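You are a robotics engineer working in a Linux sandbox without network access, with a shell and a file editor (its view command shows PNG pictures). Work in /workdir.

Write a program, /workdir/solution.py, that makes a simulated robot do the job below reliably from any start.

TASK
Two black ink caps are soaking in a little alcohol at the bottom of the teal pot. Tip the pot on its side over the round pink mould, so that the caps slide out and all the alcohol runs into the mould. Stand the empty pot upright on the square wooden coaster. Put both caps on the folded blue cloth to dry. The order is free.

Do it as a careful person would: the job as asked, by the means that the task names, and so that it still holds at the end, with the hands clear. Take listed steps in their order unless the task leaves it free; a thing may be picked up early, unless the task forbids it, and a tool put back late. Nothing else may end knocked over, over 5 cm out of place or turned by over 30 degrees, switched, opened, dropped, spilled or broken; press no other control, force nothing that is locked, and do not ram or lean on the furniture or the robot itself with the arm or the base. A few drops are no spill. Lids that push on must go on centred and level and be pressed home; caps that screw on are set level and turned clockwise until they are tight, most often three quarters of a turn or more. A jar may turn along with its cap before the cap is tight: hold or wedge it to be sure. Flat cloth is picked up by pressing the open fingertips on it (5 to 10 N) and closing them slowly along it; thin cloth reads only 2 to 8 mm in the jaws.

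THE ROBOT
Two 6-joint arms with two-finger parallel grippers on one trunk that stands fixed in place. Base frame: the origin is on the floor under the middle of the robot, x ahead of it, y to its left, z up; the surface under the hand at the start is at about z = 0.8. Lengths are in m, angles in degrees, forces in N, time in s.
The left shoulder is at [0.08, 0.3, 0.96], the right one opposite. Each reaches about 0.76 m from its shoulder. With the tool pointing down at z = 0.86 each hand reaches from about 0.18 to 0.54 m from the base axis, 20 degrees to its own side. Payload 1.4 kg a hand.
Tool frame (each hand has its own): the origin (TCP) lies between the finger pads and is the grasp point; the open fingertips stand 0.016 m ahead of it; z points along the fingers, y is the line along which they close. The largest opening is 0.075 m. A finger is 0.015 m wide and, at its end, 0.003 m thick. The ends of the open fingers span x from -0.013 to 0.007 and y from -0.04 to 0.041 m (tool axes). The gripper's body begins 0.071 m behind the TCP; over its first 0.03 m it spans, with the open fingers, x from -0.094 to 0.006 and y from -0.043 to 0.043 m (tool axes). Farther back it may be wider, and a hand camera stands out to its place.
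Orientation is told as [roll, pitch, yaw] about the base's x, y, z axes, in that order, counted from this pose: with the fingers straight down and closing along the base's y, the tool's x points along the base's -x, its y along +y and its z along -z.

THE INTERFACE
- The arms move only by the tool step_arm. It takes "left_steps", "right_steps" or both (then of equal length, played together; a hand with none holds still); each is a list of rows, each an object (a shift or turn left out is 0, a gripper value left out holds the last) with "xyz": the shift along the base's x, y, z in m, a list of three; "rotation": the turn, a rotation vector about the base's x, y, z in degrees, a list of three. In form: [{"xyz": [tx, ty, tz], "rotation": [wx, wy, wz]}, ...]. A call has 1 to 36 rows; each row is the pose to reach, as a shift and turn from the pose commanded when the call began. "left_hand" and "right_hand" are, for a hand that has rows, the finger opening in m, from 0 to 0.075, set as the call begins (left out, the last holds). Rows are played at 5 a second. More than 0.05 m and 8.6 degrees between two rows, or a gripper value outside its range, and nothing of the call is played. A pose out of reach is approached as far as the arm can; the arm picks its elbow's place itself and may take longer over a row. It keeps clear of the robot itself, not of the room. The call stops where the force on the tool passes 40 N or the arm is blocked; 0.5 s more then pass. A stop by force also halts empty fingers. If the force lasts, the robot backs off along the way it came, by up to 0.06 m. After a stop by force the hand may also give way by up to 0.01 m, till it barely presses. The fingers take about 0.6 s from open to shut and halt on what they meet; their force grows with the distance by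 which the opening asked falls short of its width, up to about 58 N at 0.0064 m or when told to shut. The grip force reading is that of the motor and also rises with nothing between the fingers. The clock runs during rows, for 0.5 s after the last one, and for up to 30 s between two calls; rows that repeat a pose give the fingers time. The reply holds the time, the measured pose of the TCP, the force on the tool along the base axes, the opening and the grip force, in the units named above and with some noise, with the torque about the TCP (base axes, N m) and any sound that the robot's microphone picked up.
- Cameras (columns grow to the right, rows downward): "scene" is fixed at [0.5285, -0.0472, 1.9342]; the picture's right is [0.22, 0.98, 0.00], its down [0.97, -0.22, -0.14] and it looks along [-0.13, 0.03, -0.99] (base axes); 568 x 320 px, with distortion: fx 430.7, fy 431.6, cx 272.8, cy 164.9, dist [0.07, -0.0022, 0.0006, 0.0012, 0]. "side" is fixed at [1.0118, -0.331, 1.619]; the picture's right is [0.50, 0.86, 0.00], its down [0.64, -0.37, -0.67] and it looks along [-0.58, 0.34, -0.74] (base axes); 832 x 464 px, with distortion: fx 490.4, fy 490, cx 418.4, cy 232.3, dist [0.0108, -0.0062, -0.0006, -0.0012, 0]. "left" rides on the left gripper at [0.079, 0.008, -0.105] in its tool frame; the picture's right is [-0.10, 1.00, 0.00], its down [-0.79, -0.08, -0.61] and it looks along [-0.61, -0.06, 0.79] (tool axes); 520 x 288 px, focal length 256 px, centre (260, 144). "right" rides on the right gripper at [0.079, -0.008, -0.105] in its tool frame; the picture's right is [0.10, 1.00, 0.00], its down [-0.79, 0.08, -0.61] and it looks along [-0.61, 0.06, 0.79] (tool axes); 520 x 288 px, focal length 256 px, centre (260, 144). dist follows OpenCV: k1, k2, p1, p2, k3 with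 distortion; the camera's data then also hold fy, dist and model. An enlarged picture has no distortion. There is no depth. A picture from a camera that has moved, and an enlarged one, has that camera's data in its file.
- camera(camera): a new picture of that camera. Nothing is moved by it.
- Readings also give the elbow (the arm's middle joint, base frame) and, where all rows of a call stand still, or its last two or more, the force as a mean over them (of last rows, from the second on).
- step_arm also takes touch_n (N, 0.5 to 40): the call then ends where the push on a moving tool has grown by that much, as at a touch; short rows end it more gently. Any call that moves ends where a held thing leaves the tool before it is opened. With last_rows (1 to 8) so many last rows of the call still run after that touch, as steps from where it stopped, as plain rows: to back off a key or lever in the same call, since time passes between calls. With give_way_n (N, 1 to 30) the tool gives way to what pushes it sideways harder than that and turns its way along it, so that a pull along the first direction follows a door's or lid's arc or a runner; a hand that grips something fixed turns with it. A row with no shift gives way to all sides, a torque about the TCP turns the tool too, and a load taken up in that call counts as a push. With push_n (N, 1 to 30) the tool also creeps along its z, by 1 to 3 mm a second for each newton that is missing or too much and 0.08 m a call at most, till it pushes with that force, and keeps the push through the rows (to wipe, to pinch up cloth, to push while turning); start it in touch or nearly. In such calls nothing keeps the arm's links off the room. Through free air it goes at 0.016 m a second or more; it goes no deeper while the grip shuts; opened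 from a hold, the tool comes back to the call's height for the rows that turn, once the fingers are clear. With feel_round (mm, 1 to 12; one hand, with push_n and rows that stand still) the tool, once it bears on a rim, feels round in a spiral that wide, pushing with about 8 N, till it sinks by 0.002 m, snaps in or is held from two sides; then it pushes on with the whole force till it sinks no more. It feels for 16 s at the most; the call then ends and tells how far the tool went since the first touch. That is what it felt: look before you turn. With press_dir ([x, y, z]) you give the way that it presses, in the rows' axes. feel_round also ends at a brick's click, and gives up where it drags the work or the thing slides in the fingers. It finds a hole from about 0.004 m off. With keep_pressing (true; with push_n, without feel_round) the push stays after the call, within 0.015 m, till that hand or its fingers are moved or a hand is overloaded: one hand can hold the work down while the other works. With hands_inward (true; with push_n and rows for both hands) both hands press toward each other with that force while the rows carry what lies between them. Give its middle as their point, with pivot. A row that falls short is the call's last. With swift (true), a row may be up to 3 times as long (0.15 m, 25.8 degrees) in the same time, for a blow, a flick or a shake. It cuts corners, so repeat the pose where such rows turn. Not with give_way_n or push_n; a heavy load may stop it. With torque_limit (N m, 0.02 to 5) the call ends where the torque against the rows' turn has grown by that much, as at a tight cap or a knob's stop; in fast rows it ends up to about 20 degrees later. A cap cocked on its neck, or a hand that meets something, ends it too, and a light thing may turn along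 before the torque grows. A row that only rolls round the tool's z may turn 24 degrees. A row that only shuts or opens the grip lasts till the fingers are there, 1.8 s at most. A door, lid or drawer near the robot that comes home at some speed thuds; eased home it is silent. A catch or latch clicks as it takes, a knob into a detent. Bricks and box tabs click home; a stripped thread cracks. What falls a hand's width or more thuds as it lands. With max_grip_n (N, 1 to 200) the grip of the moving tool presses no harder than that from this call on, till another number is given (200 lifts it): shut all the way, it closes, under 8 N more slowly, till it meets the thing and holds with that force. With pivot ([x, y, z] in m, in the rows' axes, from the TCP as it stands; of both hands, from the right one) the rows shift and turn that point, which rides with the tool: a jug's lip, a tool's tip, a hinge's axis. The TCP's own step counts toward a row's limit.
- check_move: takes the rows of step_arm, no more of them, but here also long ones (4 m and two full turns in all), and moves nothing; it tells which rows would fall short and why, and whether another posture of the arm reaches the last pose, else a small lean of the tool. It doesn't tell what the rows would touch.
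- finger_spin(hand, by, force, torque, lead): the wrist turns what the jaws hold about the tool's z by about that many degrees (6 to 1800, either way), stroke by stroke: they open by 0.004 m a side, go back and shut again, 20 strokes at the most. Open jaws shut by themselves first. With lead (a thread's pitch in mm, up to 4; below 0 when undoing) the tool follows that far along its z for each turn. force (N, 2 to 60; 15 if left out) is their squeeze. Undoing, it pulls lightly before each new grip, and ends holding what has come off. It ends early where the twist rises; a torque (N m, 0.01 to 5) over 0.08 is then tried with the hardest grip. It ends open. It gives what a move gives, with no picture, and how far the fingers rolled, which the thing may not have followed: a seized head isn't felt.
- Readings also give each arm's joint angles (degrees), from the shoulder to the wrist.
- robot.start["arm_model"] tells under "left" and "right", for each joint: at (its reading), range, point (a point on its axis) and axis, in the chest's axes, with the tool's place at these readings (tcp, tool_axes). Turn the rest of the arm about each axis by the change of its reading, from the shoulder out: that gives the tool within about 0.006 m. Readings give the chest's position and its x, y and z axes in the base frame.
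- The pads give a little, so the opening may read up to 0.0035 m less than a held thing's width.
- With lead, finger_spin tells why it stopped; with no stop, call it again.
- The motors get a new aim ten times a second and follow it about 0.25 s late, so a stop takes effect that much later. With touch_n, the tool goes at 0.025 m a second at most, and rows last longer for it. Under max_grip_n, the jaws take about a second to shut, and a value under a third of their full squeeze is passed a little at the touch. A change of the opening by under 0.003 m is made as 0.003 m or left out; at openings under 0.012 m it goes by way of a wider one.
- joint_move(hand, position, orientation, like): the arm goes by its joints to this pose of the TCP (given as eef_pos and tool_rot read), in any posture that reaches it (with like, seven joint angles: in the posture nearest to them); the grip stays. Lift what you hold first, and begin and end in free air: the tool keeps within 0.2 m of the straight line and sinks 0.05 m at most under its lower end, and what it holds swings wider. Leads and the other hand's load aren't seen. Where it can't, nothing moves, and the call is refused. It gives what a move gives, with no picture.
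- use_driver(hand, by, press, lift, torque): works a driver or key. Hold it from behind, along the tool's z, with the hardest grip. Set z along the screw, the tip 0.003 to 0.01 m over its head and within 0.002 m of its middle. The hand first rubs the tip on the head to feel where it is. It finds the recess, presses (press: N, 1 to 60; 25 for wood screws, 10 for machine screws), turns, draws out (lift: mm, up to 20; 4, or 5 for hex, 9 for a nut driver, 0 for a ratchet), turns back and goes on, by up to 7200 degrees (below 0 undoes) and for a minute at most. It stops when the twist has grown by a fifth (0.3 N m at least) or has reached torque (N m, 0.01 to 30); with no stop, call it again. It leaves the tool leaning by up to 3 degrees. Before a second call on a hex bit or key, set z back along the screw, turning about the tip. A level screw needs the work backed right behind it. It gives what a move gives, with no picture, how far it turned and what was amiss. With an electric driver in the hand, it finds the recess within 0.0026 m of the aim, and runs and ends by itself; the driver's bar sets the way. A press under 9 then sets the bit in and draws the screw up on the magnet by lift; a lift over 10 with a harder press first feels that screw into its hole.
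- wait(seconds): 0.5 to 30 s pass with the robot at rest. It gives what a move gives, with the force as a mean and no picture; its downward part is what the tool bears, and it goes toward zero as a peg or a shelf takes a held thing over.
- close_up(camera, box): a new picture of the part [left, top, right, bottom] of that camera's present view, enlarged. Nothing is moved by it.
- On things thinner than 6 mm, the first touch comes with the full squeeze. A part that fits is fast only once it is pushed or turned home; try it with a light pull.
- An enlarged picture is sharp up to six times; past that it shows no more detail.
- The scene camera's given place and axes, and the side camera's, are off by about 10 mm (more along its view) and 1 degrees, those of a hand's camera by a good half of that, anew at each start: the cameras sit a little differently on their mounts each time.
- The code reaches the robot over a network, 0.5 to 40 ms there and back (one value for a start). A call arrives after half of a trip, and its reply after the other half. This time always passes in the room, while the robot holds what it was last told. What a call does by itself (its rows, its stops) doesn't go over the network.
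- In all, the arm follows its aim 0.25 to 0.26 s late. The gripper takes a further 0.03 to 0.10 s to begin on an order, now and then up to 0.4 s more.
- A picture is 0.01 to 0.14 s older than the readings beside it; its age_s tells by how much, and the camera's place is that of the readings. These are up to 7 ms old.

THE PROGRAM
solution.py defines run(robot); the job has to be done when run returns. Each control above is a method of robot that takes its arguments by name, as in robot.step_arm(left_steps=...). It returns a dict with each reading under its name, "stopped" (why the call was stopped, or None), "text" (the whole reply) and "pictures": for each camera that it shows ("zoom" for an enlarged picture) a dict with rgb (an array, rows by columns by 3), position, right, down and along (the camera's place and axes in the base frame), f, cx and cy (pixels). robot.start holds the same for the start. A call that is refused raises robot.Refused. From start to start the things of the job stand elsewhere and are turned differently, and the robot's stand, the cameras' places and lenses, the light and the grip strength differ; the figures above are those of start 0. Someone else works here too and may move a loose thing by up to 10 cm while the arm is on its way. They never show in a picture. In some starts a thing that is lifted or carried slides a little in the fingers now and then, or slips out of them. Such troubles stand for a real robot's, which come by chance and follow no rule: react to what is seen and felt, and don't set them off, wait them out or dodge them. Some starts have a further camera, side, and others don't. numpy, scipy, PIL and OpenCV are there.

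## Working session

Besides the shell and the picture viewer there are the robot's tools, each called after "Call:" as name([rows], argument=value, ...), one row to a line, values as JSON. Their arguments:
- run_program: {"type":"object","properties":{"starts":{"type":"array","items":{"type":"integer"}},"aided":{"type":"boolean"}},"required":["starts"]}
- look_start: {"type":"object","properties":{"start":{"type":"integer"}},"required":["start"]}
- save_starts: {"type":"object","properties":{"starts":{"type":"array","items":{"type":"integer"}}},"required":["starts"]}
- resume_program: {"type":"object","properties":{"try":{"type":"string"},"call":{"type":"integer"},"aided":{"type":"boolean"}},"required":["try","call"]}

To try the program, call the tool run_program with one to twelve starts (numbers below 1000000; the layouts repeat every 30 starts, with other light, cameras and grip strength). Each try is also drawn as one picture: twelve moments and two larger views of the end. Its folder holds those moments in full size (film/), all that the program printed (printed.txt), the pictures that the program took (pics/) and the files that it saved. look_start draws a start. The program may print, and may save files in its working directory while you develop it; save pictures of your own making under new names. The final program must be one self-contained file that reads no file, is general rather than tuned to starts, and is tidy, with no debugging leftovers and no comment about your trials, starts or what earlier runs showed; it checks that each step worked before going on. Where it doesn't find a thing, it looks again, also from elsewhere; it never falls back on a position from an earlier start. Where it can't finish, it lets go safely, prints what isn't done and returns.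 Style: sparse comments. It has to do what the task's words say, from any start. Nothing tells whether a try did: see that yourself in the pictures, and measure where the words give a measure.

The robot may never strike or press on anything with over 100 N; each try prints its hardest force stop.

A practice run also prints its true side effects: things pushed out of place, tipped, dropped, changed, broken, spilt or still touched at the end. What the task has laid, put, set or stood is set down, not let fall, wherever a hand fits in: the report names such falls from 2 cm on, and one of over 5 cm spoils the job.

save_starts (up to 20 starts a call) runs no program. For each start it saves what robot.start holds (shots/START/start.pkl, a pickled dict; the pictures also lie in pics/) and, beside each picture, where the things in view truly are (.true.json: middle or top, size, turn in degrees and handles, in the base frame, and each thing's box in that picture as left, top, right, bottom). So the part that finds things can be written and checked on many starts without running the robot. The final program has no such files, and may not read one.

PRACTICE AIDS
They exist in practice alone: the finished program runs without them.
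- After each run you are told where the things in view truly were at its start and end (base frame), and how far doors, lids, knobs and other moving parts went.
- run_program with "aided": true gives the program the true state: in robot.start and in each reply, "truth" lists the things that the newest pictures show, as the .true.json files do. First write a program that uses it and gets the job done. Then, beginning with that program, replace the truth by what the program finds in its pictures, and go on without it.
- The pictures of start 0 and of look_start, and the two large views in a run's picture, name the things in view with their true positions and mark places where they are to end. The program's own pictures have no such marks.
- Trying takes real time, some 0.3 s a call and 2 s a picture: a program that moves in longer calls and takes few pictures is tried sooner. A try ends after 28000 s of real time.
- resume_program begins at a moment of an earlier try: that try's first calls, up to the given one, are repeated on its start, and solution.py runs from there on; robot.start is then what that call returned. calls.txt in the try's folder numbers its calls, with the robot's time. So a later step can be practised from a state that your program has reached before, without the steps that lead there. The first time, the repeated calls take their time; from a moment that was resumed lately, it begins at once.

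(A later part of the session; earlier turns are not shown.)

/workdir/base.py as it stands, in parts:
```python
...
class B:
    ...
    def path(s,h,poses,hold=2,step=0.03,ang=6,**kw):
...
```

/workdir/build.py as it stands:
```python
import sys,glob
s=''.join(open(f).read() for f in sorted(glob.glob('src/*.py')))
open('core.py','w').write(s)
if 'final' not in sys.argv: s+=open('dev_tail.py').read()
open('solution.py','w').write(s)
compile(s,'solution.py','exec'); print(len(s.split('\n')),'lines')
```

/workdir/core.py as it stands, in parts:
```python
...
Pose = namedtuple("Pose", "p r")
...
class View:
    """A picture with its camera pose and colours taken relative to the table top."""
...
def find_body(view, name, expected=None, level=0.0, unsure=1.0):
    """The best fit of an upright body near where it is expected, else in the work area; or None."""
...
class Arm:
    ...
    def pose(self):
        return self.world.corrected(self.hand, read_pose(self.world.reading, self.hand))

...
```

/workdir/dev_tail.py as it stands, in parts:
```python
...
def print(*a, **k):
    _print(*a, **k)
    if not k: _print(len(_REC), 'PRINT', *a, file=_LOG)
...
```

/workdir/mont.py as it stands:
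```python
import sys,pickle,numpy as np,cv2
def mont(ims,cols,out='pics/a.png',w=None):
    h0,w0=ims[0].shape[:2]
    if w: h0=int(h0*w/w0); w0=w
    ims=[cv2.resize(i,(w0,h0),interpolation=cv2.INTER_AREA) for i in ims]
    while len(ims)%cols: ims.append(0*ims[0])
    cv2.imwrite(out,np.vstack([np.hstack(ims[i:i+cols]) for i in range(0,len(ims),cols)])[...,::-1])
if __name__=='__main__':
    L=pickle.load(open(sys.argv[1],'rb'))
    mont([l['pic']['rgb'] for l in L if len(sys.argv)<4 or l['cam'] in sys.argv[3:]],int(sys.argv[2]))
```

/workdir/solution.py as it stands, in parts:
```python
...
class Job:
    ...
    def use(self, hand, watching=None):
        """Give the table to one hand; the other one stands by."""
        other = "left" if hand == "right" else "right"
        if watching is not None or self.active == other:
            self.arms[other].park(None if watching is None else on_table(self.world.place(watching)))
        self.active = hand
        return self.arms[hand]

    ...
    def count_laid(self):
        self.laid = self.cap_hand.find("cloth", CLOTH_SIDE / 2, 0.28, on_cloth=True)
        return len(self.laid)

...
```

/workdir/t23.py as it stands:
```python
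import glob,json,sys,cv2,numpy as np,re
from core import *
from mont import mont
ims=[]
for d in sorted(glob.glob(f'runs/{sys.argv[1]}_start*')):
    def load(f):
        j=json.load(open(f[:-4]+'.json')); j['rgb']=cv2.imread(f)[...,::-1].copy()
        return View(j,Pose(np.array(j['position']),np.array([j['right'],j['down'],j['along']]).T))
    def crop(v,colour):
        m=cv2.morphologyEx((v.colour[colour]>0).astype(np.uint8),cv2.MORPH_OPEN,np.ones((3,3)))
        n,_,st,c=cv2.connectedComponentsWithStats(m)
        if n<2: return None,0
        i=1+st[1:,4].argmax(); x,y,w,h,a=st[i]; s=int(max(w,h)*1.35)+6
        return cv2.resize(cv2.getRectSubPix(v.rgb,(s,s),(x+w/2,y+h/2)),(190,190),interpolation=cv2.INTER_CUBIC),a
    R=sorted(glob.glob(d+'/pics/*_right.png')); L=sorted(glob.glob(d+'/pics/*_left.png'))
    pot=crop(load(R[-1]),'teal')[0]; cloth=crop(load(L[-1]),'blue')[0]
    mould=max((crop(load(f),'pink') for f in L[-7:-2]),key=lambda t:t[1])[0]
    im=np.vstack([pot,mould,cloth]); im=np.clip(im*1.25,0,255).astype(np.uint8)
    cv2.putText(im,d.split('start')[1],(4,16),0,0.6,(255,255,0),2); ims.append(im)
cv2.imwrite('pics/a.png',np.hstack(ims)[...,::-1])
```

View /workdir/pics/a.png

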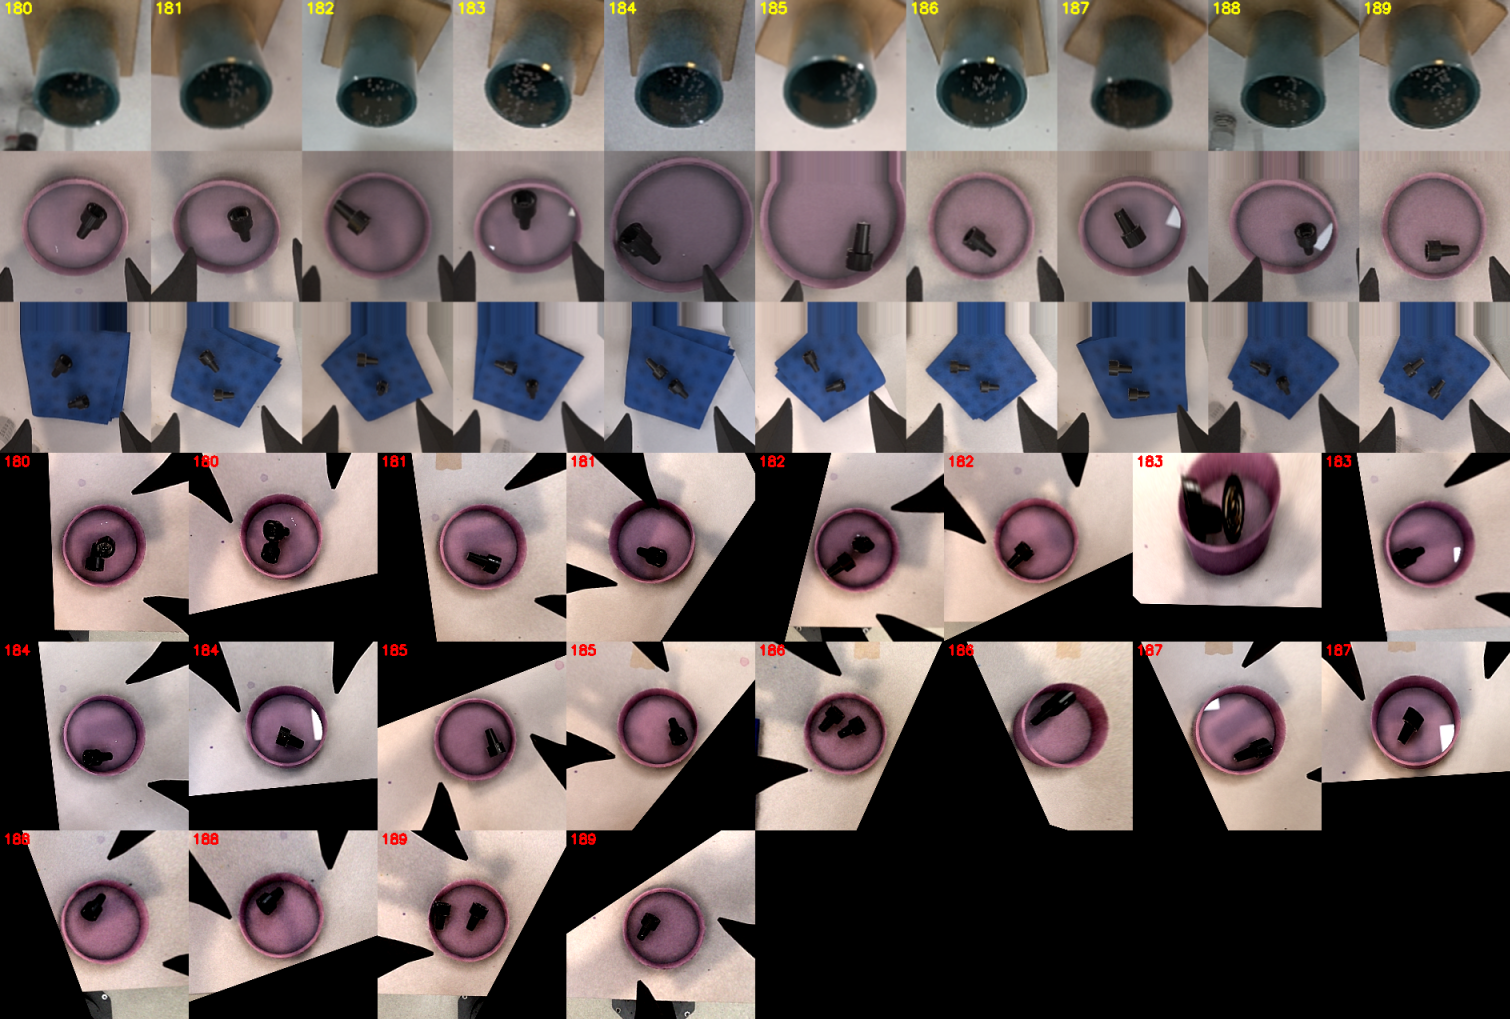

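Call:
run_program(starts=[190,191,192,193,194,195,196,197,198,199])

```text
start 190: the program ran to its end; ended at 407 s after 256 calls; force stops 0; side effects: none; picture: runs/051_start190/film.png
truly, at the start (base frame, m): tool pot middle [0.43, -0.1, 0.837], turned -90.0 degrees; coaster mould middle [0.414, 0.043, 0.807], turned -176.0 degrees; wooden coaster middle [0.436, -0.278, 0.806], turned -41.0 degrees; ink bottle cap middle [0.43, -0.113, 0.821], turned -90.0 degrees; folded cleaning cloth middle [0.406, 0.297, 0.81], turned -159.0 degrees; ink bottle cap middle [0.43, -0.087, 0.821], turned -90.0 degrees; mixing cup middle [0.565, 0.32, 0.833], turned -94.0 degrees; ink bottle cap middle [0.565, -0.396, 0.873], turned -86.0 degrees; white ink bottle middle [0.565, -0.396, 0.843], turned -86.0 degrees; ink bottle cap middle [0.561, -0.451, 0.873], turned -71.0 degrees; teal ink bottle middle [0.561, -0.451, 0.843], turned -71.0 degrees; ink bottle cap middle [0.561, -0.508, 0.873], turned -70.0 degrees; blue ink bottle middle [0.561, -0.508, 0.843], turned -70.0 degrees; red ink bottle middle [0.647, -0.423, 0.843], turned -89.0 degrees; ink bottle cap middle [0.646, -0.479, 0.873], turned -69.0 degrees; orange ink bottle middle [0.646, -0.479, 0.843], turned -69.0 degrees
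truly, at the end (base frame, m): tool pot middle [0.434, -0.275, 0.849], turned -154.0 degrees; coaster mould middle [0.414, 0.043, 0.807], turned -176.0 degrees; wooden coaster middle [0.436, -0.278, 0.806], turned -41.0 degrees; ink bottle cap middle [0.4, 0.26, 0.829], turned -165.0 degrees; folded cleaning cloth middle [0.406, 0.297, 0.81], turned -159.0 degrees; ink bottle cap middle [0.413, 0.315, 0.829], turned 109.0 degrees; ink bottle cap middle [0.561, -0.451, 0.873], turned -71.0 degrees; ink bottle cap middle [0.561, -0.508, 0.873], turned -70.0 degrees; mixing cup middle [0.575, 0.405, 0.833], turned -108.0 degrees; ink bottle cap middle [0.565, -0.396, 0.873], turned -86.0 degrees; teal ink bottle middle [0.561, -0.451, 0.843], turned -71.0 degrees; blue ink bottle middle [0.561, -0.508, 0.843], turned -70.0 degrees; mixing cup middle [0.565, 0.32, 0.833], turned -94.0 degrees; ink bottle cap middle [0.563, -0.569, 0.873], turned -89.0 degrees; white ink bottle middle [0.565, -0.396, 0.843], turned -86.0 degrees; sponge middle [0.57, 0.56, 0.816]
truly, parts that move: drive socket turns from 0 (shut) to 360 (open) degrees: 0 at the start, 0 to 0 on the way, 0 at the end; turner switch turns from -12 (shut) to 12 (open) degrees: -12 at the start, -12 to -12 on the way, -12 at the end
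Done.

start 191: the program ran to its end; ended at 412 s after 262 calls; force stops 0; side effects: none; picture: runs/051_start191/film.png
truly, at the start (base frame, m): tool pot middle [0.48, -0.05, 0.837], turned -90.0 degrees; coaster mould middle [0.41, 0.111, 0.807], turned 32.0 degrees; wooden coaster middle [0.417, -0.174, 0.806], turned -110.0 degrees; ink bottle cap middle [0.48, -0.063, 0.821], turned -90.0 degrees; folded cleaning cloth middle [0.426, 0.317, 0.81], turned -168.0 degrees; ink bottle cap middle [0.48, -0.037, 0.821], turned -90.0 degrees; ink bottle cap middle [0.615, -0.346, 0.873], turned -86.0 degrees; white ink bottle middle [0.615, -0.346, 0.843], turned -86.0 degrees; ink bottle cap middle [0.611, -0.401, 0.873], turned -71.0 degrees; mixing cup middle [0.615, 0.37, 0.833], turned -94.0 degrees; teal ink bottle middle [0.611, -0.401, 0.843], turned -71.0 degrees; ink bottle cap middle [0.611, -0.458, 0.873], turned -70.0 degrees; blue ink bottle middle [0.611, -0.458, 0.843], turned -70.0 degrees; mixing cup middle [0.625, 0.455, 0.833], turned -108.0 degrees; ink bottle cap middle [0.613, -0.519, 0.873], turned -89.0 degrees; purple ink bottle middle [0.613, -0.519, 0.843], turned -89.0 degrees
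truly, at the end (base frame, m): tool pot middle [0.424, -0.174, 0.849], turned -73.0 degrees; coaster mould middle [0.41, 0.111, 0.807], turned 32.0 degrees; wooden coaster middle [0.417, -0.174, 0.806], turned -110.0 degrees; ink bottle cap middle [0.422, 0.339, 0.837], turned -143.0 degrees; folded cleaning cloth middle [0.426, 0.317, 0.81], turned -168.0 degrees; ink bottle cap middle [0.425, 0.279, 0.829], turned -102.0 degrees; ink bottle cap middle [0.611, -0.458, 0.873], turned -70.0 degrees; ink bottle cap middle [0.611, -0.401, 0.873], turned -71.0 degrees; ink bottle cap middle [0.613, -0.519, 0.873], turned -89.0 degrees; blue ink bottle middle [0.611, -0.458, 0.843], turned -70.0 degrees; teal ink bottle middle [0.611, -0.401, 0.843], turned -71.0 degrees; ink bottle cap middle [0.615, -0.346, 0.873], turned -86.0 degrees; ink bottle cap middle [0.612, -0.576, 0.873], turned -106.0 degrees; purple ink bottle middle [0.613, -0.519, 0.843], turned -89.0 degrees; white ink bottle middle [0.615, -0.346, 0.843], turned -86.0 degrees; mixing cup middle [0.615, 0.37, 0.833], turned -94.0 degrees
truly, parts that move: drive socket turns from 0 (shut) to 360 (open) degrees: 0 at the start, 0 to 0 on the way, 0 at the end; turner switch turns from -12 (shut) to 12 (open) degrees: -12 at the start, -12 to -12 on the way, -12 at the end
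Done.

start 192: the program ran to its end; ended at 429 s after 269 calls; force stops 0; side effects: none; picture: runs/051_start192/film.png
truly, at the start (base frame, m): tool pot middle [0.53, -0.05, 0.837], turned -90.0 degrees; coaster mould middle [0.556, 0.093, 0.807], turned -8.0 degrees; wooden coaster middle [0.52, -0.182, 0.806], turned -86.0 degrees; ink bottle cap middle [0.53, -0.063, 0.821], turned -90.0 degrees; folded cleaning cloth middle [0.477, 0.307, 0.81], turned 162.0 degrees; ink bottle cap middle [0.665, -0.346, 0.873], turned -86.0 degrees; white ink bottle middle [0.665, -0.346, 0.843], turned -86.0 degrees; ink bottle cap middle [0.661, -0.401, 0.873], turned -71.0 degrees; mixing cup middle [0.665, 0.37, 0.833], turned -94.0 degrees; teal ink bottle middle [0.661, -0.401, 0.843], turned -71.0 degrees; ink bottle cap middle [0.661, -0.458, 0.873], turned -70.0 degrees; blue ink bottle middle [0.661, -0.458, 0.843], turned -70.0 degrees; mixing cup middle [0.675, 0.455, 0.833], turned -108.0 degrees; ink bottle cap middle [0.663, -0.519, 0.873], turned -89.0 degrees; purple ink bottle middle [0.663, -0.519, 0.843], turned -89.0 degrees; red ink bottle middle [0.747, -0.373, 0.843], turned -89.0 degrees
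truly, at the end (base frame, m): tool pot middle [0.523, -0.178, 0.849], turned -113.0 degrees; coaster mould middle [0.557, 0.092, 0.807], turned -7.0 degrees; wooden coaster middle [0.52, -0.182, 0.806], turned -86.0 degrees; ink bottle cap middle [0.493, 0.272, 0.829], turned 64.0 degrees; folded cleaning cloth middle [0.477, 0.307, 0.81], turned 162.0 degrees; ink bottle cap middle [0.485, 0.33, 0.829], turned -43.0 degrees; ink bottle cap middle [0.661, -0.458, 0.873], turned -70.0 degrees; mixing cup middle [0.665, 0.37, 0.833], turned -94.0 degrees; ink bottle cap middle [0.661, -0.401, 0.873], turned -71.0 degrees; mixing cup middle [0.675, 0.455, 0.833], turned -108.0 degrees; ink bottle cap middle [0.663, -0.519, 0.873], turned -89.0 degrees; blue ink bottle middle [0.661, -0.458, 0.843], turned -70.0 degrees; teal ink bottle middle [0.661, -0.401, 0.843], turned -71.0 degrees; ink bottle cap middle [0.665, -0.346, 0.873], turned -86.0 degrees; ink bottle cap middle [0.662, -0.576, 0.873], turned -106.0 degrees; purple ink bottle middle [0.663, -0.519, 0.843], turned -89.0 degrees
truly, parts that move: drive socket turns from 0 (shut) to 360 (open) degrees: 0 at the start, 0 to 0 on the way, 0 at the end; turner switch turns from -12 (shut) to 12 (open) degrees: -12 at the start, -12 to -12 on the way, -12 at the end
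Done.

start 193: the program ran to its end; ended at 538 s after 330 calls; force stops 0; side effects: none; picture: runs/051_start193/film.png
truly, at the start (base frame, m): tool pot middle [0.53, -0.1, 0.837], turned -90.0 degrees; coaster mould middle [0.526, 0.003, 0.807], turned 90.0 degrees; wooden coaster middle [0.505, -0.306, 0.806], turned -37.0 degrees; folded cleaning cloth middle [0.444, 0.228, 0.81], turned -113.0 degrees; ink bottle cap middle [0.53, -0.087, 0.821], turned -90.0 degrees; mixing cup middle [0.665, 0.32, 0.833], turned -94.0 degrees; ink bottle cap middle [0.665, -0.396, 0.873], turned -86.0 degrees; white ink bottle middle [0.665, -0.396, 0.843], turned -86.0 degrees; mixing cup middle [0.675, 0.405, 0.833], turned -108.0 degrees; ink bottle cap middle [0.661, -0.451, 0.873], turned -71.0 degrees; teal ink bottle middle [0.661, -0.451, 0.843], turned -71.0 degrees; ink bottle cap middle [0.661, -0.508, 0.873], turned -70.0 degrees; blue ink bottle middle [0.661, -0.508, 0.843], turned -70.0 degrees; red ink bottle middle [0.747, -0.423, 0.843], turned -89.0 degrees; ink bottle cap middle [0.663, -0.569, 0.873], turned -89.0 degrees; sponge middle [0.67, 0.56, 0.816]
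truly, at the end (base frame, m): tool pot middle [0.509, -0.302, 0.849], turned -116.0 degrees; coaster mould middle [0.526, 0.003, 0.807], turned 90.0 degrees; wooden coaster middle [0.505, -0.306, 0.806], turned -37.0 degrees; ink bottle cap middle [0.449, 0.252, 0.829], turned 94.0 degrees; folded cleaning cloth middle [0.444, 0.228, 0.81], turned -113.0 degrees; ink bottle cap middle [0.455, 0.191, 0.829], turned -178.0 degrees; ink bottle cap middle [0.661, -0.451, 0.873], turned -71.0 degrees; ink bottle cap middle [0.661, -0.508, 0.873], turned -70.0 degrees; ink bottle cap middle [0.665, -0.396, 0.873], turned -86.0 degrees; teal ink bottle middle [0.661, -0.451, 0.843], turned -71.0 degrees; blue ink bottle middle [0.661, -0.508, 0.843], turned -70.0 degrees; white ink bottle middle [0.665, -0.396, 0.843], turned -86.0 degrees; ink bottle cap middle [0.663, -0.569, 0.873], turned -89.0 degrees; purple ink bottle middle [0.663, -0.569, 0.843], turned -89.0 degrees; mixing cup middle [0.675, 0.405, 0.833], turned -108.0 degrees; ink bottle cap middle [0.662, -0.626, 0.873], turned -106.0 degrees
truly, parts that move: drive socket turns from 0 (shut) to 360 (open) degrees: 0 at the start, 0 to 0 on the way, 0 at the end; turner switch turns from -12 (shut) to 12 (open) degrees: -12 at the start, -12 to -12 on the way, -12 at the end
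Done.

start 194: the program ran to its end; ended at 475 s after 297 calls; force stops 0; side effects: none; picture: runs/051_start194/film.png
truly, at the start (base frame, m): tool pot middle [0.48, -0.05, 0.837], turned -90.0 degrees; coaster mould middle [0.46, 0.089, 0.807], turned -178.0 degrees; wooden coaster middle [0.48, -0.283, 0.806], turned 81.0 degrees; ink bottle cap middle [0.48, -0.063, 0.821], turned -90.0 degrees; folded cleaning cloth middle [0.433, 0.317, 0.81], turned -67.0 degrees; ink bottle cap middle [0.48, -0.037, 0.821], turned -90.0 degrees; ink bottle cap middle [0.615, -0.346, 0.873], turned -86.0 degrees; white ink bottle middle [0.615, -0.346, 0.843], turned -86.0 degrees; ink bottle cap middle [0.611, -0.401, 0.873], turned -71.0 degrees; mixing cup middle [0.615, 0.37, 0.833], turned -94.0 degrees; teal ink bottle middle [0.611, -0.401, 0.843], turned -71.0 degrees; ink bottle cap middle [0.611, -0.458, 0.873], turned -70.0 degrees; blue ink bottle middle [0.611, -0.458, 0.843], turned -70.0 degrees; mixing cup middle [0.625, 0.455, 0.833], turned -108.0 degrees; ink bottle cap middle [0.613, -0.519, 0.873], turned -89.0 degrees; red ink bottle middle [0.697, -0.373, 0.843], turned -89.0 degrees
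truly, at the end (base frame, m): tool pot middle [0.488, -0.28, 0.849], turned -120.0 degrees; coaster mould middle [0.46, 0.089, 0.807], turned -178.0 degrees; wooden coaster middle [0.48, -0.283, 0.806], turned 81.0 degrees; ink bottle cap middle [0.449, 0.285, 0.829], turned 63.0 degrees; folded cleaning cloth middle [0.433, 0.317, 0.81], turned -68.0 degrees; ink bottle cap middle [0.431, 0.338, 0.829], turned -142.0 degrees; ink bottle cap middle [0.611, -0.458, 0.873], turned -70.0 degrees; ink bottle cap middle [0.611, -0.401, 0.873], turned -71.0 degrees; ink bottle cap middle [0.613, -0.519, 0.873], turned -89.0 degrees; blue ink bottle middle [0.611, -0.458, 0.843], turned -70.0 degrees; ink bottle cap middle [0.615, -0.346, 0.873], turned -86.0 degrees; teal ink bottle middle [0.611, -0.401, 0.843], turned -71.0 degrees; purple ink bottle middle [0.613, -0.519, 0.843], turned -89.0 degrees; ink bottle cap middle [0.612, -0.576, 0.873], turned -106.0 degrees; white ink bottle middle [0.615, -0.346, 0.843], turned -86.0 degrees; pink ink bottle middle [0.612, -0.576, 0.843], turned -106.0 degrees
truly, parts that move: drive socket turns from 0 (shut) to 360 (open) degrees: 0 at the start, 0 to 0 on the way, 0 at the end; turner switch turns from -12 (shut) to 12 (open) degrees: -12 at the start, -12 to -12 on the way, -12 at the end
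Done.

start 195: the program ran to its end; ended at 396 s after 252 calls; force stops 0; side effects: none; picture: runs/051_start195/film.png
truly, at the start (base frame, m): tool pot middle [0.53, -0.05, 0.837], turned -90.0 degrees; coaster mould middle [0.433, 0.079, 0.807], turned 86.0 degrees; wooden coaster middle [0.495, -0.264, 0.806], turned 165.0 degrees; folded cleaning cloth middle [0.429, 0.283, 0.81], turned -90.0 degrees; ink bottle cap middle [0.665, -0.346, 0.873], turned -86.0 degrees; white ink bottle middle [0.665, -0.346, 0.843], turned -86.0 degrees; ink bottle cap middle [0.661, -0.401, 0.873], turned -71.0 degrees; mixing cup middle [0.665, 0.37, 0.833], turned -94.0 degrees; teal ink bottle middle [0.661, -0.401, 0.843], turned -71.0 degrees; ink bottle cap middle [0.661, -0.458, 0.873], turned -70.0 degrees; blue ink bottle middle [0.661, -0.458, 0.843], turned -70.0 degrees; mixing cup middle [0.675, 0.455, 0.833], turned -108.0 degrees; ink bottle cap middle [0.663, -0.519, 0.873], turned -89.0 degrees; purple ink bottle middle [0.663, -0.519, 0.843], turned -89.0 degrees; red ink bottle middle [0.747, -0.373, 0.843], turned -89.0 degrees; ink bottle cap middle [0.746, -0.429, 0.873], turned -69.0 degrees
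truly, at the end (base frame, m): tool pot middle [0.497, -0.26, 0.849], turned -113.0 degrees; coaster mould middle [0.433, 0.079, 0.807], turned 86.0 degrees; wooden coaster middle [0.495, -0.264, 0.806], turned 165.0 degrees; ink bottle cap middle [0.431, 0.249, 0.829], turned -126.0 degrees; folded cleaning cloth middle [0.429, 0.283, 0.81], turned -90.0 degrees; ink bottle cap middle [0.43, 0.304, 0.829], turned 69.0 degrees; ink bottle cap middle [0.661, -0.458, 0.873], turned -70.0 degrees; ink bottle cap middle [0.661, -0.401, 0.873], turned -71.0 degrees; ink bottle cap middle [0.663, -0.519, 0.873], turned -89.0 degrees; blue ink bottle middle [0.661, -0.458, 0.843], turned -70.0 degrees; teal ink bottle middle [0.661, -0.401, 0.843], turned -71.0 degrees; ink bottle cap middle [0.665, -0.346, 0.873], turned -86.0 degrees; ink bottle cap middle [0.662, -0.576, 0.873], turned -106.0 degrees; purple ink bottle middle [0.663, -0.519, 0.843], turned -89.0 degrees; mixing cup middle [0.665, 0.37, 0.833], turned -94.0 degrees; mixing cup middle [0.675, 0.455, 0.833], turned -108.0 degrees
truly, parts that move: drive socket turns from 0 (shut) to 360 (open) degrees: 0 at the start, 0 to 0 on the way, 0 at the end; turner switch turns from -12 (shut) to 12 (open) degrees: -12 at the start, -12 to -12 on the way, -12 at the end
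Done.

start 196: the program ran to its end; ended at 464 s after 288 calls; force stops 0; side effects: none; picture: runs/051_start196/film.png
truly, at the start (base frame, m): tool pot middle [0.43, 0.0, 0.837], turned -90.0 degrees; coaster mould middle [0.42, 0.144, 0.807], turned -104.0 degrees; wooden coaster middle [0.386, -0.186, 0.806], turned -163.0 degrees; ink bottle cap middle [0.43, -0.013, 0.821], turned -90.0 degrees; folded cleaning cloth middle [0.355, 0.366, 0.81], turned -13.0 degrees; ink bottle cap middle [0.43, 0.013, 0.821], turned -90.0 degrees; ink bottle cap middle [0.565, -0.296, 0.873], turned -86.0 degrees; ink bottle cap middle [0.561, -0.351, 0.873], turned -71.0 degrees; white ink bottle middle [0.565, -0.296, 0.843], turned -86.0 degrees; teal ink bottle middle [0.561, -0.351, 0.843], turned -71.0 degrees; ink bottle cap middle [0.561, -0.408, 0.873], turned -70.0 degrees; blue ink bottle middle [0.561, -0.408, 0.843], turned -70.0 degrees; mixing cup middle [0.565, 0.42, 0.833], turned -94.0 degrees; ink bottle cap middle [0.563, -0.469, 0.873], turned -89.0 degrees; purple ink bottle middle [0.563, -0.469, 0.843], turned -89.0 degrees; red ink bottle middle [0.647, -0.323, 0.843], turned -89.0 degrees
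truly, at the end (base frame, m): tool pot middle [0.394, -0.184, 0.849], turned -79.0 degrees; coaster mould middle [0.419, 0.144, 0.807], turned -104.0 degrees; wooden coaster middle [0.386, -0.186, 0.806], turned -163.0 degrees; ink bottle cap middle [0.357, 0.39, 0.837], turned -168.0 degrees; folded cleaning cloth middle [0.355, 0.366, 0.81], turned -13.0 degrees; ink bottle cap middle [0.365, 0.335, 0.829], turned 85.0 degrees; ink bottle cap middle [0.561, -0.408, 0.873], turned -70.0 degrees; ink bottle cap middle [0.563, -0.469, 0.873], turned -89.0 degrees; ink bottle cap middle [0.562, -0.526, 0.873], turned -106.0 degrees; ink bottle cap middle [0.561, -0.351, 0.873], turned -71.0 degrees; blue ink bottle middle [0.561, -0.408, 0.843], turned -70.0 degrees; purple ink bottle middle [0.563, -0.469, 0.843], turned -89.0 degrees; mixing cup middle [0.565, 0.42, 0.833], turned -94.0 degrees; pink ink bottle middle [0.562, -0.526, 0.843], turned -106.0 degrees; teal ink bottle middle [0.561, -0.351, 0.843], turned -71.0 degrees; mixing cup middle [0.575, 0.505, 0.833], turned -108.0 degrees
truly, parts that move: drive socket turns from 0 (shut) to 360 (open) degrees: 0 at the start, 0 to 0 on the way, 0 at the end; turner switch turns from -12 (shut) to 12 (open) degrees: -12 at the start, -12 to -12 on the way, -12 at the end
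Done.

start 197: the program ran to its end; ended at 395 s after 252 calls; force stops 0; side effects: none; picture: runs/051_start197/film.png
truly, at the start (base frame, m): tool pot middle [0.43, -0.1, 0.837], turned -90.0 degrees; coaster mould middle [0.465, 0.012, 0.807], turned 14.0 degrees; wooden coaster middle [0.374, -0.249, 0.806], turned -78.0 degrees; ink bottle cap middle [0.43, -0.113, 0.821], turned -90.0 degrees; folded cleaning cloth middle [0.345, 0.249, 0.81], turned -170.0 degrees; mixing cup middle [0.565, 0.32, 0.833], turned -94.0 degrees; ink bottle cap middle [0.565, -0.396, 0.873], turned -86.0 degrees; white ink bottle middle [0.565, -0.396, 0.843], turned -86.0 degrees; mixing cup middle [0.575, 0.405, 0.833], turned -108.0 degrees; ink bottle cap middle [0.561, -0.451, 0.873], turned -71.0 degrees; teal ink bottle middle [0.561, -0.451, 0.843], turned -71.0 degrees; ink bottle cap middle [0.561, -0.508, 0.873], turned -70.0 degrees; blue ink bottle middle [0.561, -0.508, 0.843], turned -70.0 degrees; red ink bottle middle [0.647, -0.423, 0.843], turned -89.0 degrees; ink bottle cap middle [0.646, -0.479, 0.873], turned -69.0 degrees; orange ink bottle middle [0.646, -0.479, 0.843], turned -69.0 degrees
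truly, at the end (base frame, m): tool pot middle [0.38, -0.249, 0.849], turned -68.0 degrees; coaster mould middle [0.465, 0.012, 0.807], turned 14.0 degrees; wooden coaster middle [0.374, -0.249, 0.806], turned -78.0 degrees; ink bottle cap middle [0.327, 0.285, 0.829], turned -140.0 degrees; folded cleaning cloth middle [0.345, 0.249, 0.81], turned -170.0 degrees; ink bottle cap middle [0.354, 0.223, 0.829], turned 74.0 degrees; ink bottle cap middle [0.561, -0.451, 0.873], turned -71.0 degrees; ink bottle cap middle [0.561, -0.508, 0.873], turned -70.0 degrees; ink bottle cap middle [0.565, -0.396, 0.873], turned -86.0 degrees; teal ink bottle middle [0.561, -0.451, 0.843], turned -71.0 degrees; blue ink bottle middle [0.561, -0.508, 0.843], turned -70.0 degrees; ink bottle cap middle [0.563, -0.569, 0.873], turned -89.0 degrees; white ink bottle middle [0.565, -0.396, 0.843], turned -86.0 degrees; mixing cup middle [0.575, 0.405, 0.833], turned -108.0 degrees; purple ink bottle middle [0.563, -0.569, 0.843], turned -89.0 degrees; ink bottle cap middle [0.562, -0.626, 0.873], turned -106.0 degrees
truly, parts that move: drive socket turns from 0 (shut) to 360 (open) degrees: 0 at the start, 0 to 0 on the way, 0 at the end; turner switch turns from -12 (shut) to 12 (open) degrees: -12 at the start, -12 to -12 on the way, -12 at the end
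Done.

start 198: the program ran to its end; ended at 419 s after 272 calls; force stops 0; side effects: none; picture: runs/051_start198/film.png
truly, at the start (base frame, m): tool pot middle [0.53, -0.05, 0.837], turned -90.0 degrees; coaster mould middle [0.498, 0.069, 0.807], turned 153.0 degrees; wooden coaster middle [0.486, -0.153, 0.806], turned -174.0 degrees; ink bottle cap middle [0.53, -0.063, 0.821], turned -90.0 degrees; folded cleaning cloth middle [0.441, 0.356, 0.81], turned -23.0 degrees; ink bottle cap middle [0.53, -0.037, 0.821], turned -90.0 degrees; ink bottle cap middle [0.665, -0.346, 0.873], turned -86.0 degrees; white ink bottle middle [0.665, -0.346, 0.843], turned -86.0 degrees; mixing cup middle [0.665, 0.37, 0.833], turned -94.0 degrees; ink bottle cap middle [0.661, -0.401, 0.873], turned -71.0 degrees; teal ink bottle middle [0.661, -0.401, 0.843], turned -71.0 degrees; ink bottle cap middle [0.661, -0.458, 0.873], turned -70.0 degrees; blue ink bottle middle [0.661, -0.458, 0.843], turned -70.0 degrees; mixing cup middle [0.675, 0.455, 0.833], turned -108.0 degrees; ink bottle cap middle [0.663, -0.519, 0.873], turned -89.0 degrees; purple ink bottle middle [0.663, -0.519, 0.843], turned -89.0 degrees
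truly, at the end (base frame, m): tool pot middle [0.492, -0.153, 0.849], turned -85.0 degrees; coaster mould middle [0.498, 0.069, 0.807], turned 153.0 degrees; wooden coaster middle [0.486, -0.153, 0.806], turned -174.0 degrees; ink bottle cap middle [0.457, 0.327, 0.829], turned -127.0 degrees; folded cleaning cloth middle [0.441, 0.356, 0.81], turned -23.0 degrees; ink bottle cap middle [0.456, 0.386, 0.837], turned -40.0 degrees; mixing cup middle [0.665, 0.37, 0.833], turned -94.0 degrees; mixing cup middle [0.675, 0.455, 0.833], turned -108.0 degrees; ink bottle cap middle [0.661, -0.458, 0.873], turned -70.0 degrees; ink bottle cap middle [0.661, -0.401, 0.873], turned -71.0 degrees; ink bottle cap middle [0.663, -0.519, 0.873], turned -89.0 degrees; blue ink bottle middle [0.661, -0.458, 0.843], turned -70.0 degrees; teal ink bottle middle [0.661, -0.401, 0.843], turned -71.0 degrees; ink bottle cap middle [0.662, -0.576, 0.873], turned -106.0 degrees; ink bottle cap middle [0.665, -0.346, 0.873], turned -86.0 degrees; purple ink bottle middle [0.663, -0.519, 0.843], turned -89.0 degrees
truly, parts that move: drive socket turns from 0 (shut) to 360 (open) degrees: 0 at the start, 0 to 0 on the way, 0 at the end; turner switch turns from -12 (shut) to 12 (open) degrees: -12 at the start, -12 to -12 on the way, -12 at the end
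Done.

start 199: the program ran to its end; ended at 539 s after 334 calls; force stops 0; side effects: none; picture: runs/051_start199/film.png
truly, at the start (base frame, m): tool pot middle [0.48, 0.0, 0.837], turned -90.0 degrees; coaster mould middle [0.489, 0.12, 0.807], turned 25.0 degrees; wooden coaster middle [0.457, -0.126, 0.806], turned -54.0 degrees; ink bottle cap middle [0.48, -0.013, 0.821], turned -90.0 degrees; folded cleaning cloth middle [0.424, 0.326, 0.81], turned 149.0 degrees; ink bottle cap middle [0.48, 0.013, 0.821], turned -90.0 degrees; ink bottle cap middle [0.615, -0.296, 0.873], turned -86.0 degrees; ink bottle cap middle [0.611, -0.351, 0.873], turned -71.0 degrees; white ink bottle middle [0.615, -0.296, 0.843], turned -86.0 degrees; teal ink bottle middle [0.611, -0.351, 0.843], turned -71.0 degrees; ink bottle cap middle [0.611, -0.408, 0.873], turned -70.0 degrees; blue ink bottle middle [0.611, -0.408, 0.843], turned -70.0 degrees; mixing cup middle [0.615, 0.42, 0.833], turned -94.0 degrees; ink bottle cap middle [0.613, -0.469, 0.873], turned -89.0 degrees; red ink bottle middle [0.697, -0.323, 0.843], turned -89.0 degrees; ink bottle cap middle [0.696, -0.379, 0.873], turned -69.0 degrees
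truly, at the end (base frame, m): tool pot middle [0.461, -0.122, 0.849], turned -104.0 degrees; coaster mould middle [0.517, 0.113, 0.807], turned 30.0 degrees; wooden coaster middle [0.457, -0.126, 0.806], turned -54.0 degrees; ink bottle cap middle [0.428, 0.284, 0.829], turned 132.0 degrees; folded cleaning cloth middle [0.424, 0.326, 0.81], turned 149.0 degrees; ink bottle cap middle [0.415, 0.345, 0.829], turned 140.0 degrees; ink bottle cap middle [0.611, -0.408, 0.873], turned -70.0 degrees; ink bottle cap middle [0.613, -0.469, 0.873], turned -89.0 degrees; ink bottle cap middle [0.612, -0.526, 0.873], turned -106.0 degrees; ink bottle cap middle [0.611, -0.351, 0.873], turned -71.0 degrees; blue ink bottle middle [0.611, -0.408, 0.843], turned -70.0 degrees; mixing cup middle [0.615, 0.42, 0.833], turned -94.0 degrees; purple ink bottle middle [0.613, -0.469, 0.843], turned -89.0 degrees; pink ink bottle middle [0.612, -0.526, 0.843], turned -106.0 degrees; teal ink bottle middle [0.611, -0.351, 0.843], turned -71.0 degrees; mixing cup middle [0.625, 0.505, 0.833], turned -108.0 degrees
truly, parts that move: drive socket turns from 0 (shut) to 360 (open) degrees: 0 at the start, 0 to 0 on the way, 0 at the end; turner switch turns from -12 (shut) to 12 (open) degrees: -12 at the start, -12 to -12 on the way, -12 at the end
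Done.
```

```bash
cd /workdir && python3 t23.py 051; python3 t27.py 051; python3 - <<'EOF'
import cv2,numpy as np
a,b=[cv2.imread(f'pics/{n}.png') for n in 'ab']
a=cv2.resize(a,(b.shape[1],int(a.shape[0]*b.shape[1]/a.shape[1])))
cv2.imwrite('pics/a.png',cv2.resize(np.vstack([a,b]),None,fx=0.7,fy=0.7,interpolation=cv2.INTER_AREA))
EOF
cat > t36.py <<'EOF'
import glob,json,sys,cv2,os,numpy as np
from core import *
def load(f):
    j=json.load(open(f[:-4]+'.json')); j['rgb']=cv2.imread(f)[...,::-1].copy()
    return View(j,Pose(np.array(j['position']),np.array([j['right'],j['down'],j['along']]).T))
d=sys.argv[1]; out=[]
for f in sorted(glob.glob(d+'/pics/*_scene.png')):
    fit=find_body(load(f),'mould')
    out.append(os.path.basename(f)[:3]+':'+(','.join(str(int(v*1000)) for v in fit.pose.p[:2]) if fit else '-'))
print(' '.join(out)); print([os.path.basename(f)[:3] for f in sorted(glob.glob(d+'/pics/*_left.png'))][8:])
EOF
python3 t36.py runs/051_start199
```

```text
000:509,124 004:507,122 007:506,120 013:- 019:506,120 028:507,120 034:506,121 040:507,122 047:505,118 092:507,122 101:- 111:518,120 163:507,122 167:506,121 255:507,121 350:538,118 372:538,118
['166', '190', '194', '198', '226', '229', '234', '254', '271', '274', '277', '281', '286', '313', '316', '319', '327', '349', '365', '369']
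```

View /workdir/pics/a.png

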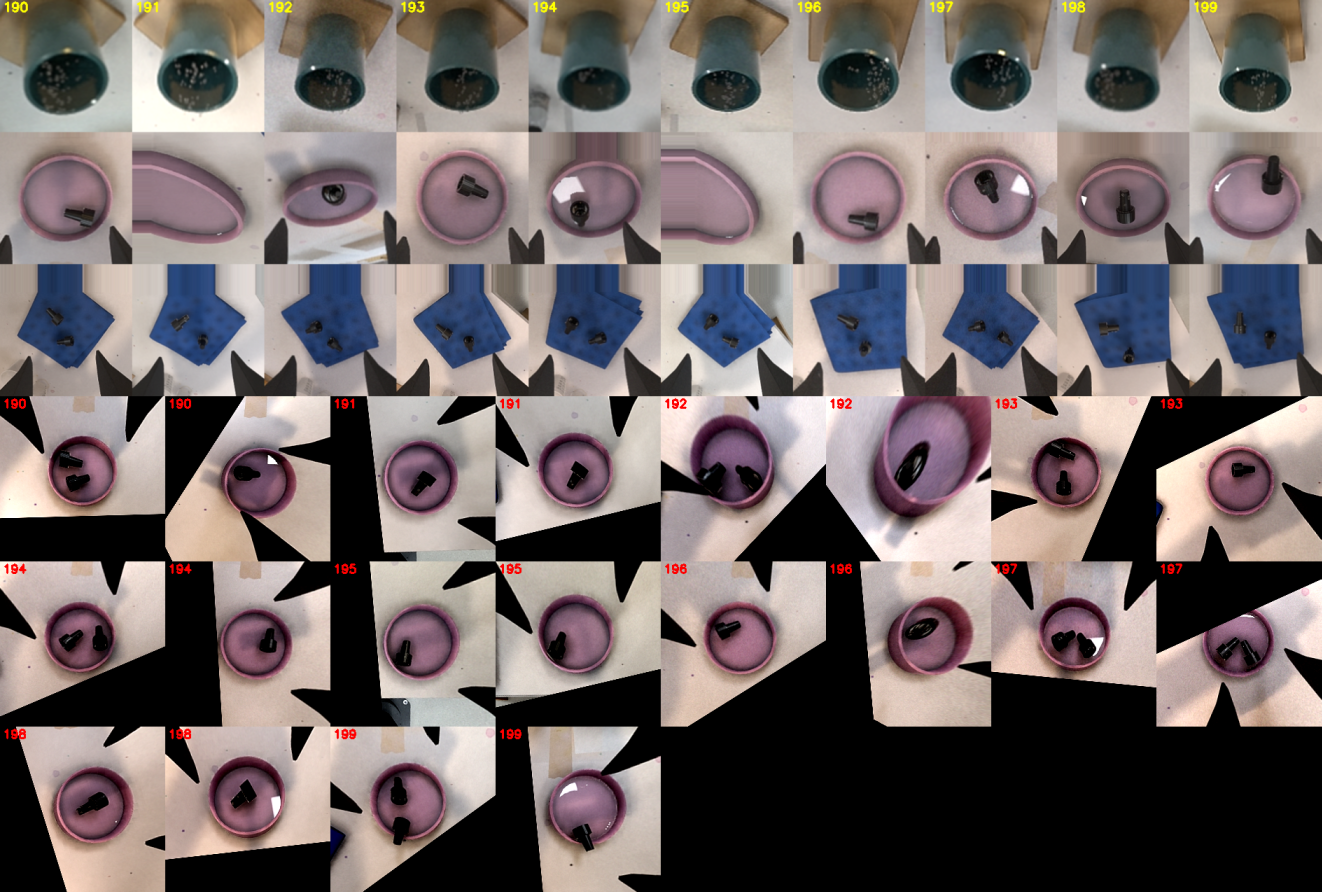

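```bash
cd /workdir && python3 - <<'EOF'
import cv2,numpy as np
ims=[]
for n in ['226','277','281','286','313','316','319','327']:
    im=cv2.imread(f'runs/051_start199/pics/{n}_left.png')[:200,110:410].copy()
    cv2.putText(im,n,(4,18),0,0.6,(0,255,255),2); ims.append(im)
cv2.imwrite('pics/a.png',np.vstack([np.hstack(ims[:4]),np.hstack(ims[4:])]))
EOF
python3 - <<'EOF'
import glob,json,sys,cv2,os,numpy as np
sys.path.insert(0,'/workdir')
from core import *
def load(f):
    j=json.load(open(f[:-4]+'.json')); j['rgb']=cv2.imread(f)[...,::-1].copy()
    return View(j,Pose(np.array(j['position']),np.array([j['right'],j['down'],j['along']]).T))
for n in ['190','194','277','281','313','316']:
    fit=find_body(load(f'/workdir/runs/051_start199/pics/{n}_left.png'),'mould'); print(n, fit and (fit.pose.p*1000).round())
EOF
```

```text
190 [487. 118. 804.]
194 [491. 118. 801.]
277 [487. 118. 804.]
281 [492. 124. 792.]
313 [519. 113. 805.]
316 [518. 114. 806.]
```

View /workdir/pics/a.png

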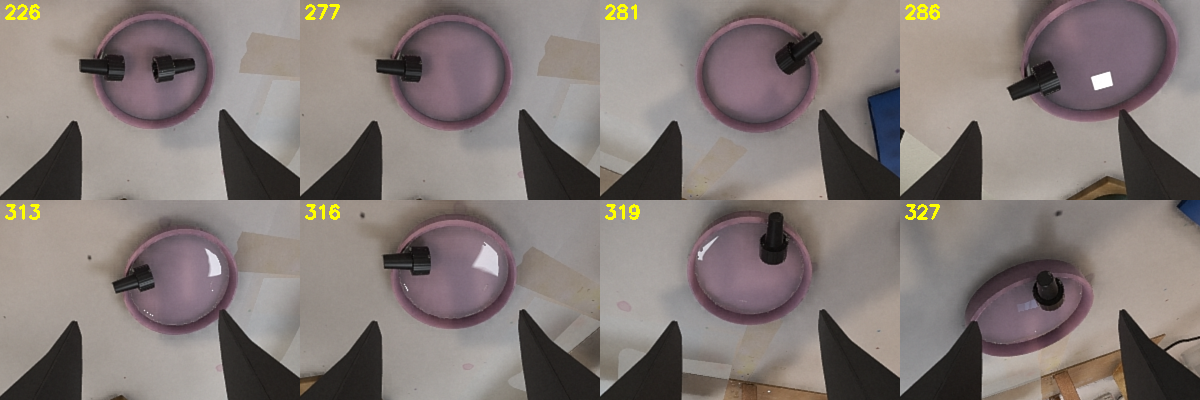

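```bash
cd /workdir && cat > callof.py <<'EOF'
import glob,os,sys
d=sys.argv[1]; P=[os.path.basename(f)[:3] for f in sorted(glob.glob(d+'/pics/*.png')) if not os.path.basename(f).startswith('000')]
C=[l.split()[0] for l in open(d+'/calls.txt') if 'camera' in l]
print(len(P),len(C),[(p,C[P.index(p)]) for p in sys.argv[2:]])
EOF
python3 callof.py runs/051_start199 274 277
cat > exp_caps.py <<'EOF'

_prep = Job.prepare
def _prep2(j):
    _prep(j); j.emptied = j.stood = True; j.pours = 1
    j.use('left'); j.count_laid()
Job.prepare = _prep2
EOF
python3 build.py; cat exp_caps.py >> solution.py
```

```text
81 81 [('274', '241'), ('277', '244')]
1553 lines
```

Call:
resume_program(try="051_start199", call=244, aided=true)

```text
start 199: the program ran to its end; ended at 673 s after 133 calls; force stops 0; side effects: none; picture: runs/052_start199/film.png
truly, at the start (base frame, m): tool pot middle [0.48, 0.0, 0.837], turned -90.0 degrees; coaster mould middle [0.489, 0.12, 0.807], turned 25.0 degrees; wooden coaster middle [0.457, -0.126, 0.806], turned -54.0 degrees; ink bottle cap middle [0.48, -0.013, 0.821], turned -90.0 degrees; folded cleaning cloth middle [0.424, 0.326, 0.81], turned 149.0 degrees; ink bottle cap middle [0.48, 0.013, 0.821], turned -90.0 degrees; ink bottle cap middle [0.615, -0.296, 0.873], turned -86.0 degrees; ink bottle cap middle [0.611, -0.351, 0.873], turned -71.0 degrees; white ink bottle middle [0.615, -0.296, 0.843], turned -86.0 degrees; teal ink bottle middle [0.611, -0.351, 0.843], turned -71.0 degrees; ink bottle cap middle [0.611, -0.408, 0.873], turned -70.0 degrees; blue ink bottle middle [0.611, -0.408, 0.843], turned -70.0 degrees; mixing cup middle [0.615, 0.42, 0.833], turned -94.0 degrees; ink bottle cap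 middle [0.613, -0.469, 0.873], turned -89.0 degrees; red ink bottle middle [0.697, -0.323, 0.843], turned -89.0 degrees; ink bottle cap middle [0.696, -0.379, 0.873], turned -69.0 degrees
truly, at the end (base frame, m): tool pot middle [0.461, -0.122, 0.849], turned -104.0 degrees; coaster mould middle [0.492, 0.118, 0.807], turned 26.0 degrees; wooden coaster middle [0.457, -0.126, 0.806], turned -54.0 degrees; ink bottle cap middle [0.423, 0.285, 0.829], turned 98.0 degrees; folded cleaning cloth middle [0.424, 0.326, 0.81], turned 149.0 degrees; ink bottle cap middle [0.415, 0.345, 0.829], turned 140.0 degrees; ink bottle cap middle [0.611, -0.408, 0.873], turned -70.0 degrees; ink bottle cap middle [0.613, -0.469, 0.873], turned -89.0 degrees; ink bottle cap middle [0.612, -0.526, 0.873], turned -106.0 degrees; ink bottle cap middle [0.611, -0.351, 0.873], turned -71.0 degrees; blue ink bottle middle [0.611, -0.408, 0.843], turned -70.0 degrees; purple ink bottle middle [0.613, -0.469, 0.843], turned -89.0 degrees; mixing cup middle [0.615, 0.42, 0.833], turned -94.0 degrees; pink ink bottle middle [0.612, -0.526, 0.843], turned -106.0 degrees; teal ink bottle middle [0.611, -0.351, 0.843], turned -71.0 degrees; mixing cup middle [0.625, 0.505, 0.833], turned -108.0 degrees
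truly, parts that move: drive socket turns from 0 (shut) to 360 (open) degrees: 0 at the start, 0 to 0 on the way, 0 at the end; turner switch turns from -12 (shut) to 12 (open) degrees: -12 at the start, -12 to -12 on the way, -12 at the end
Done.
```

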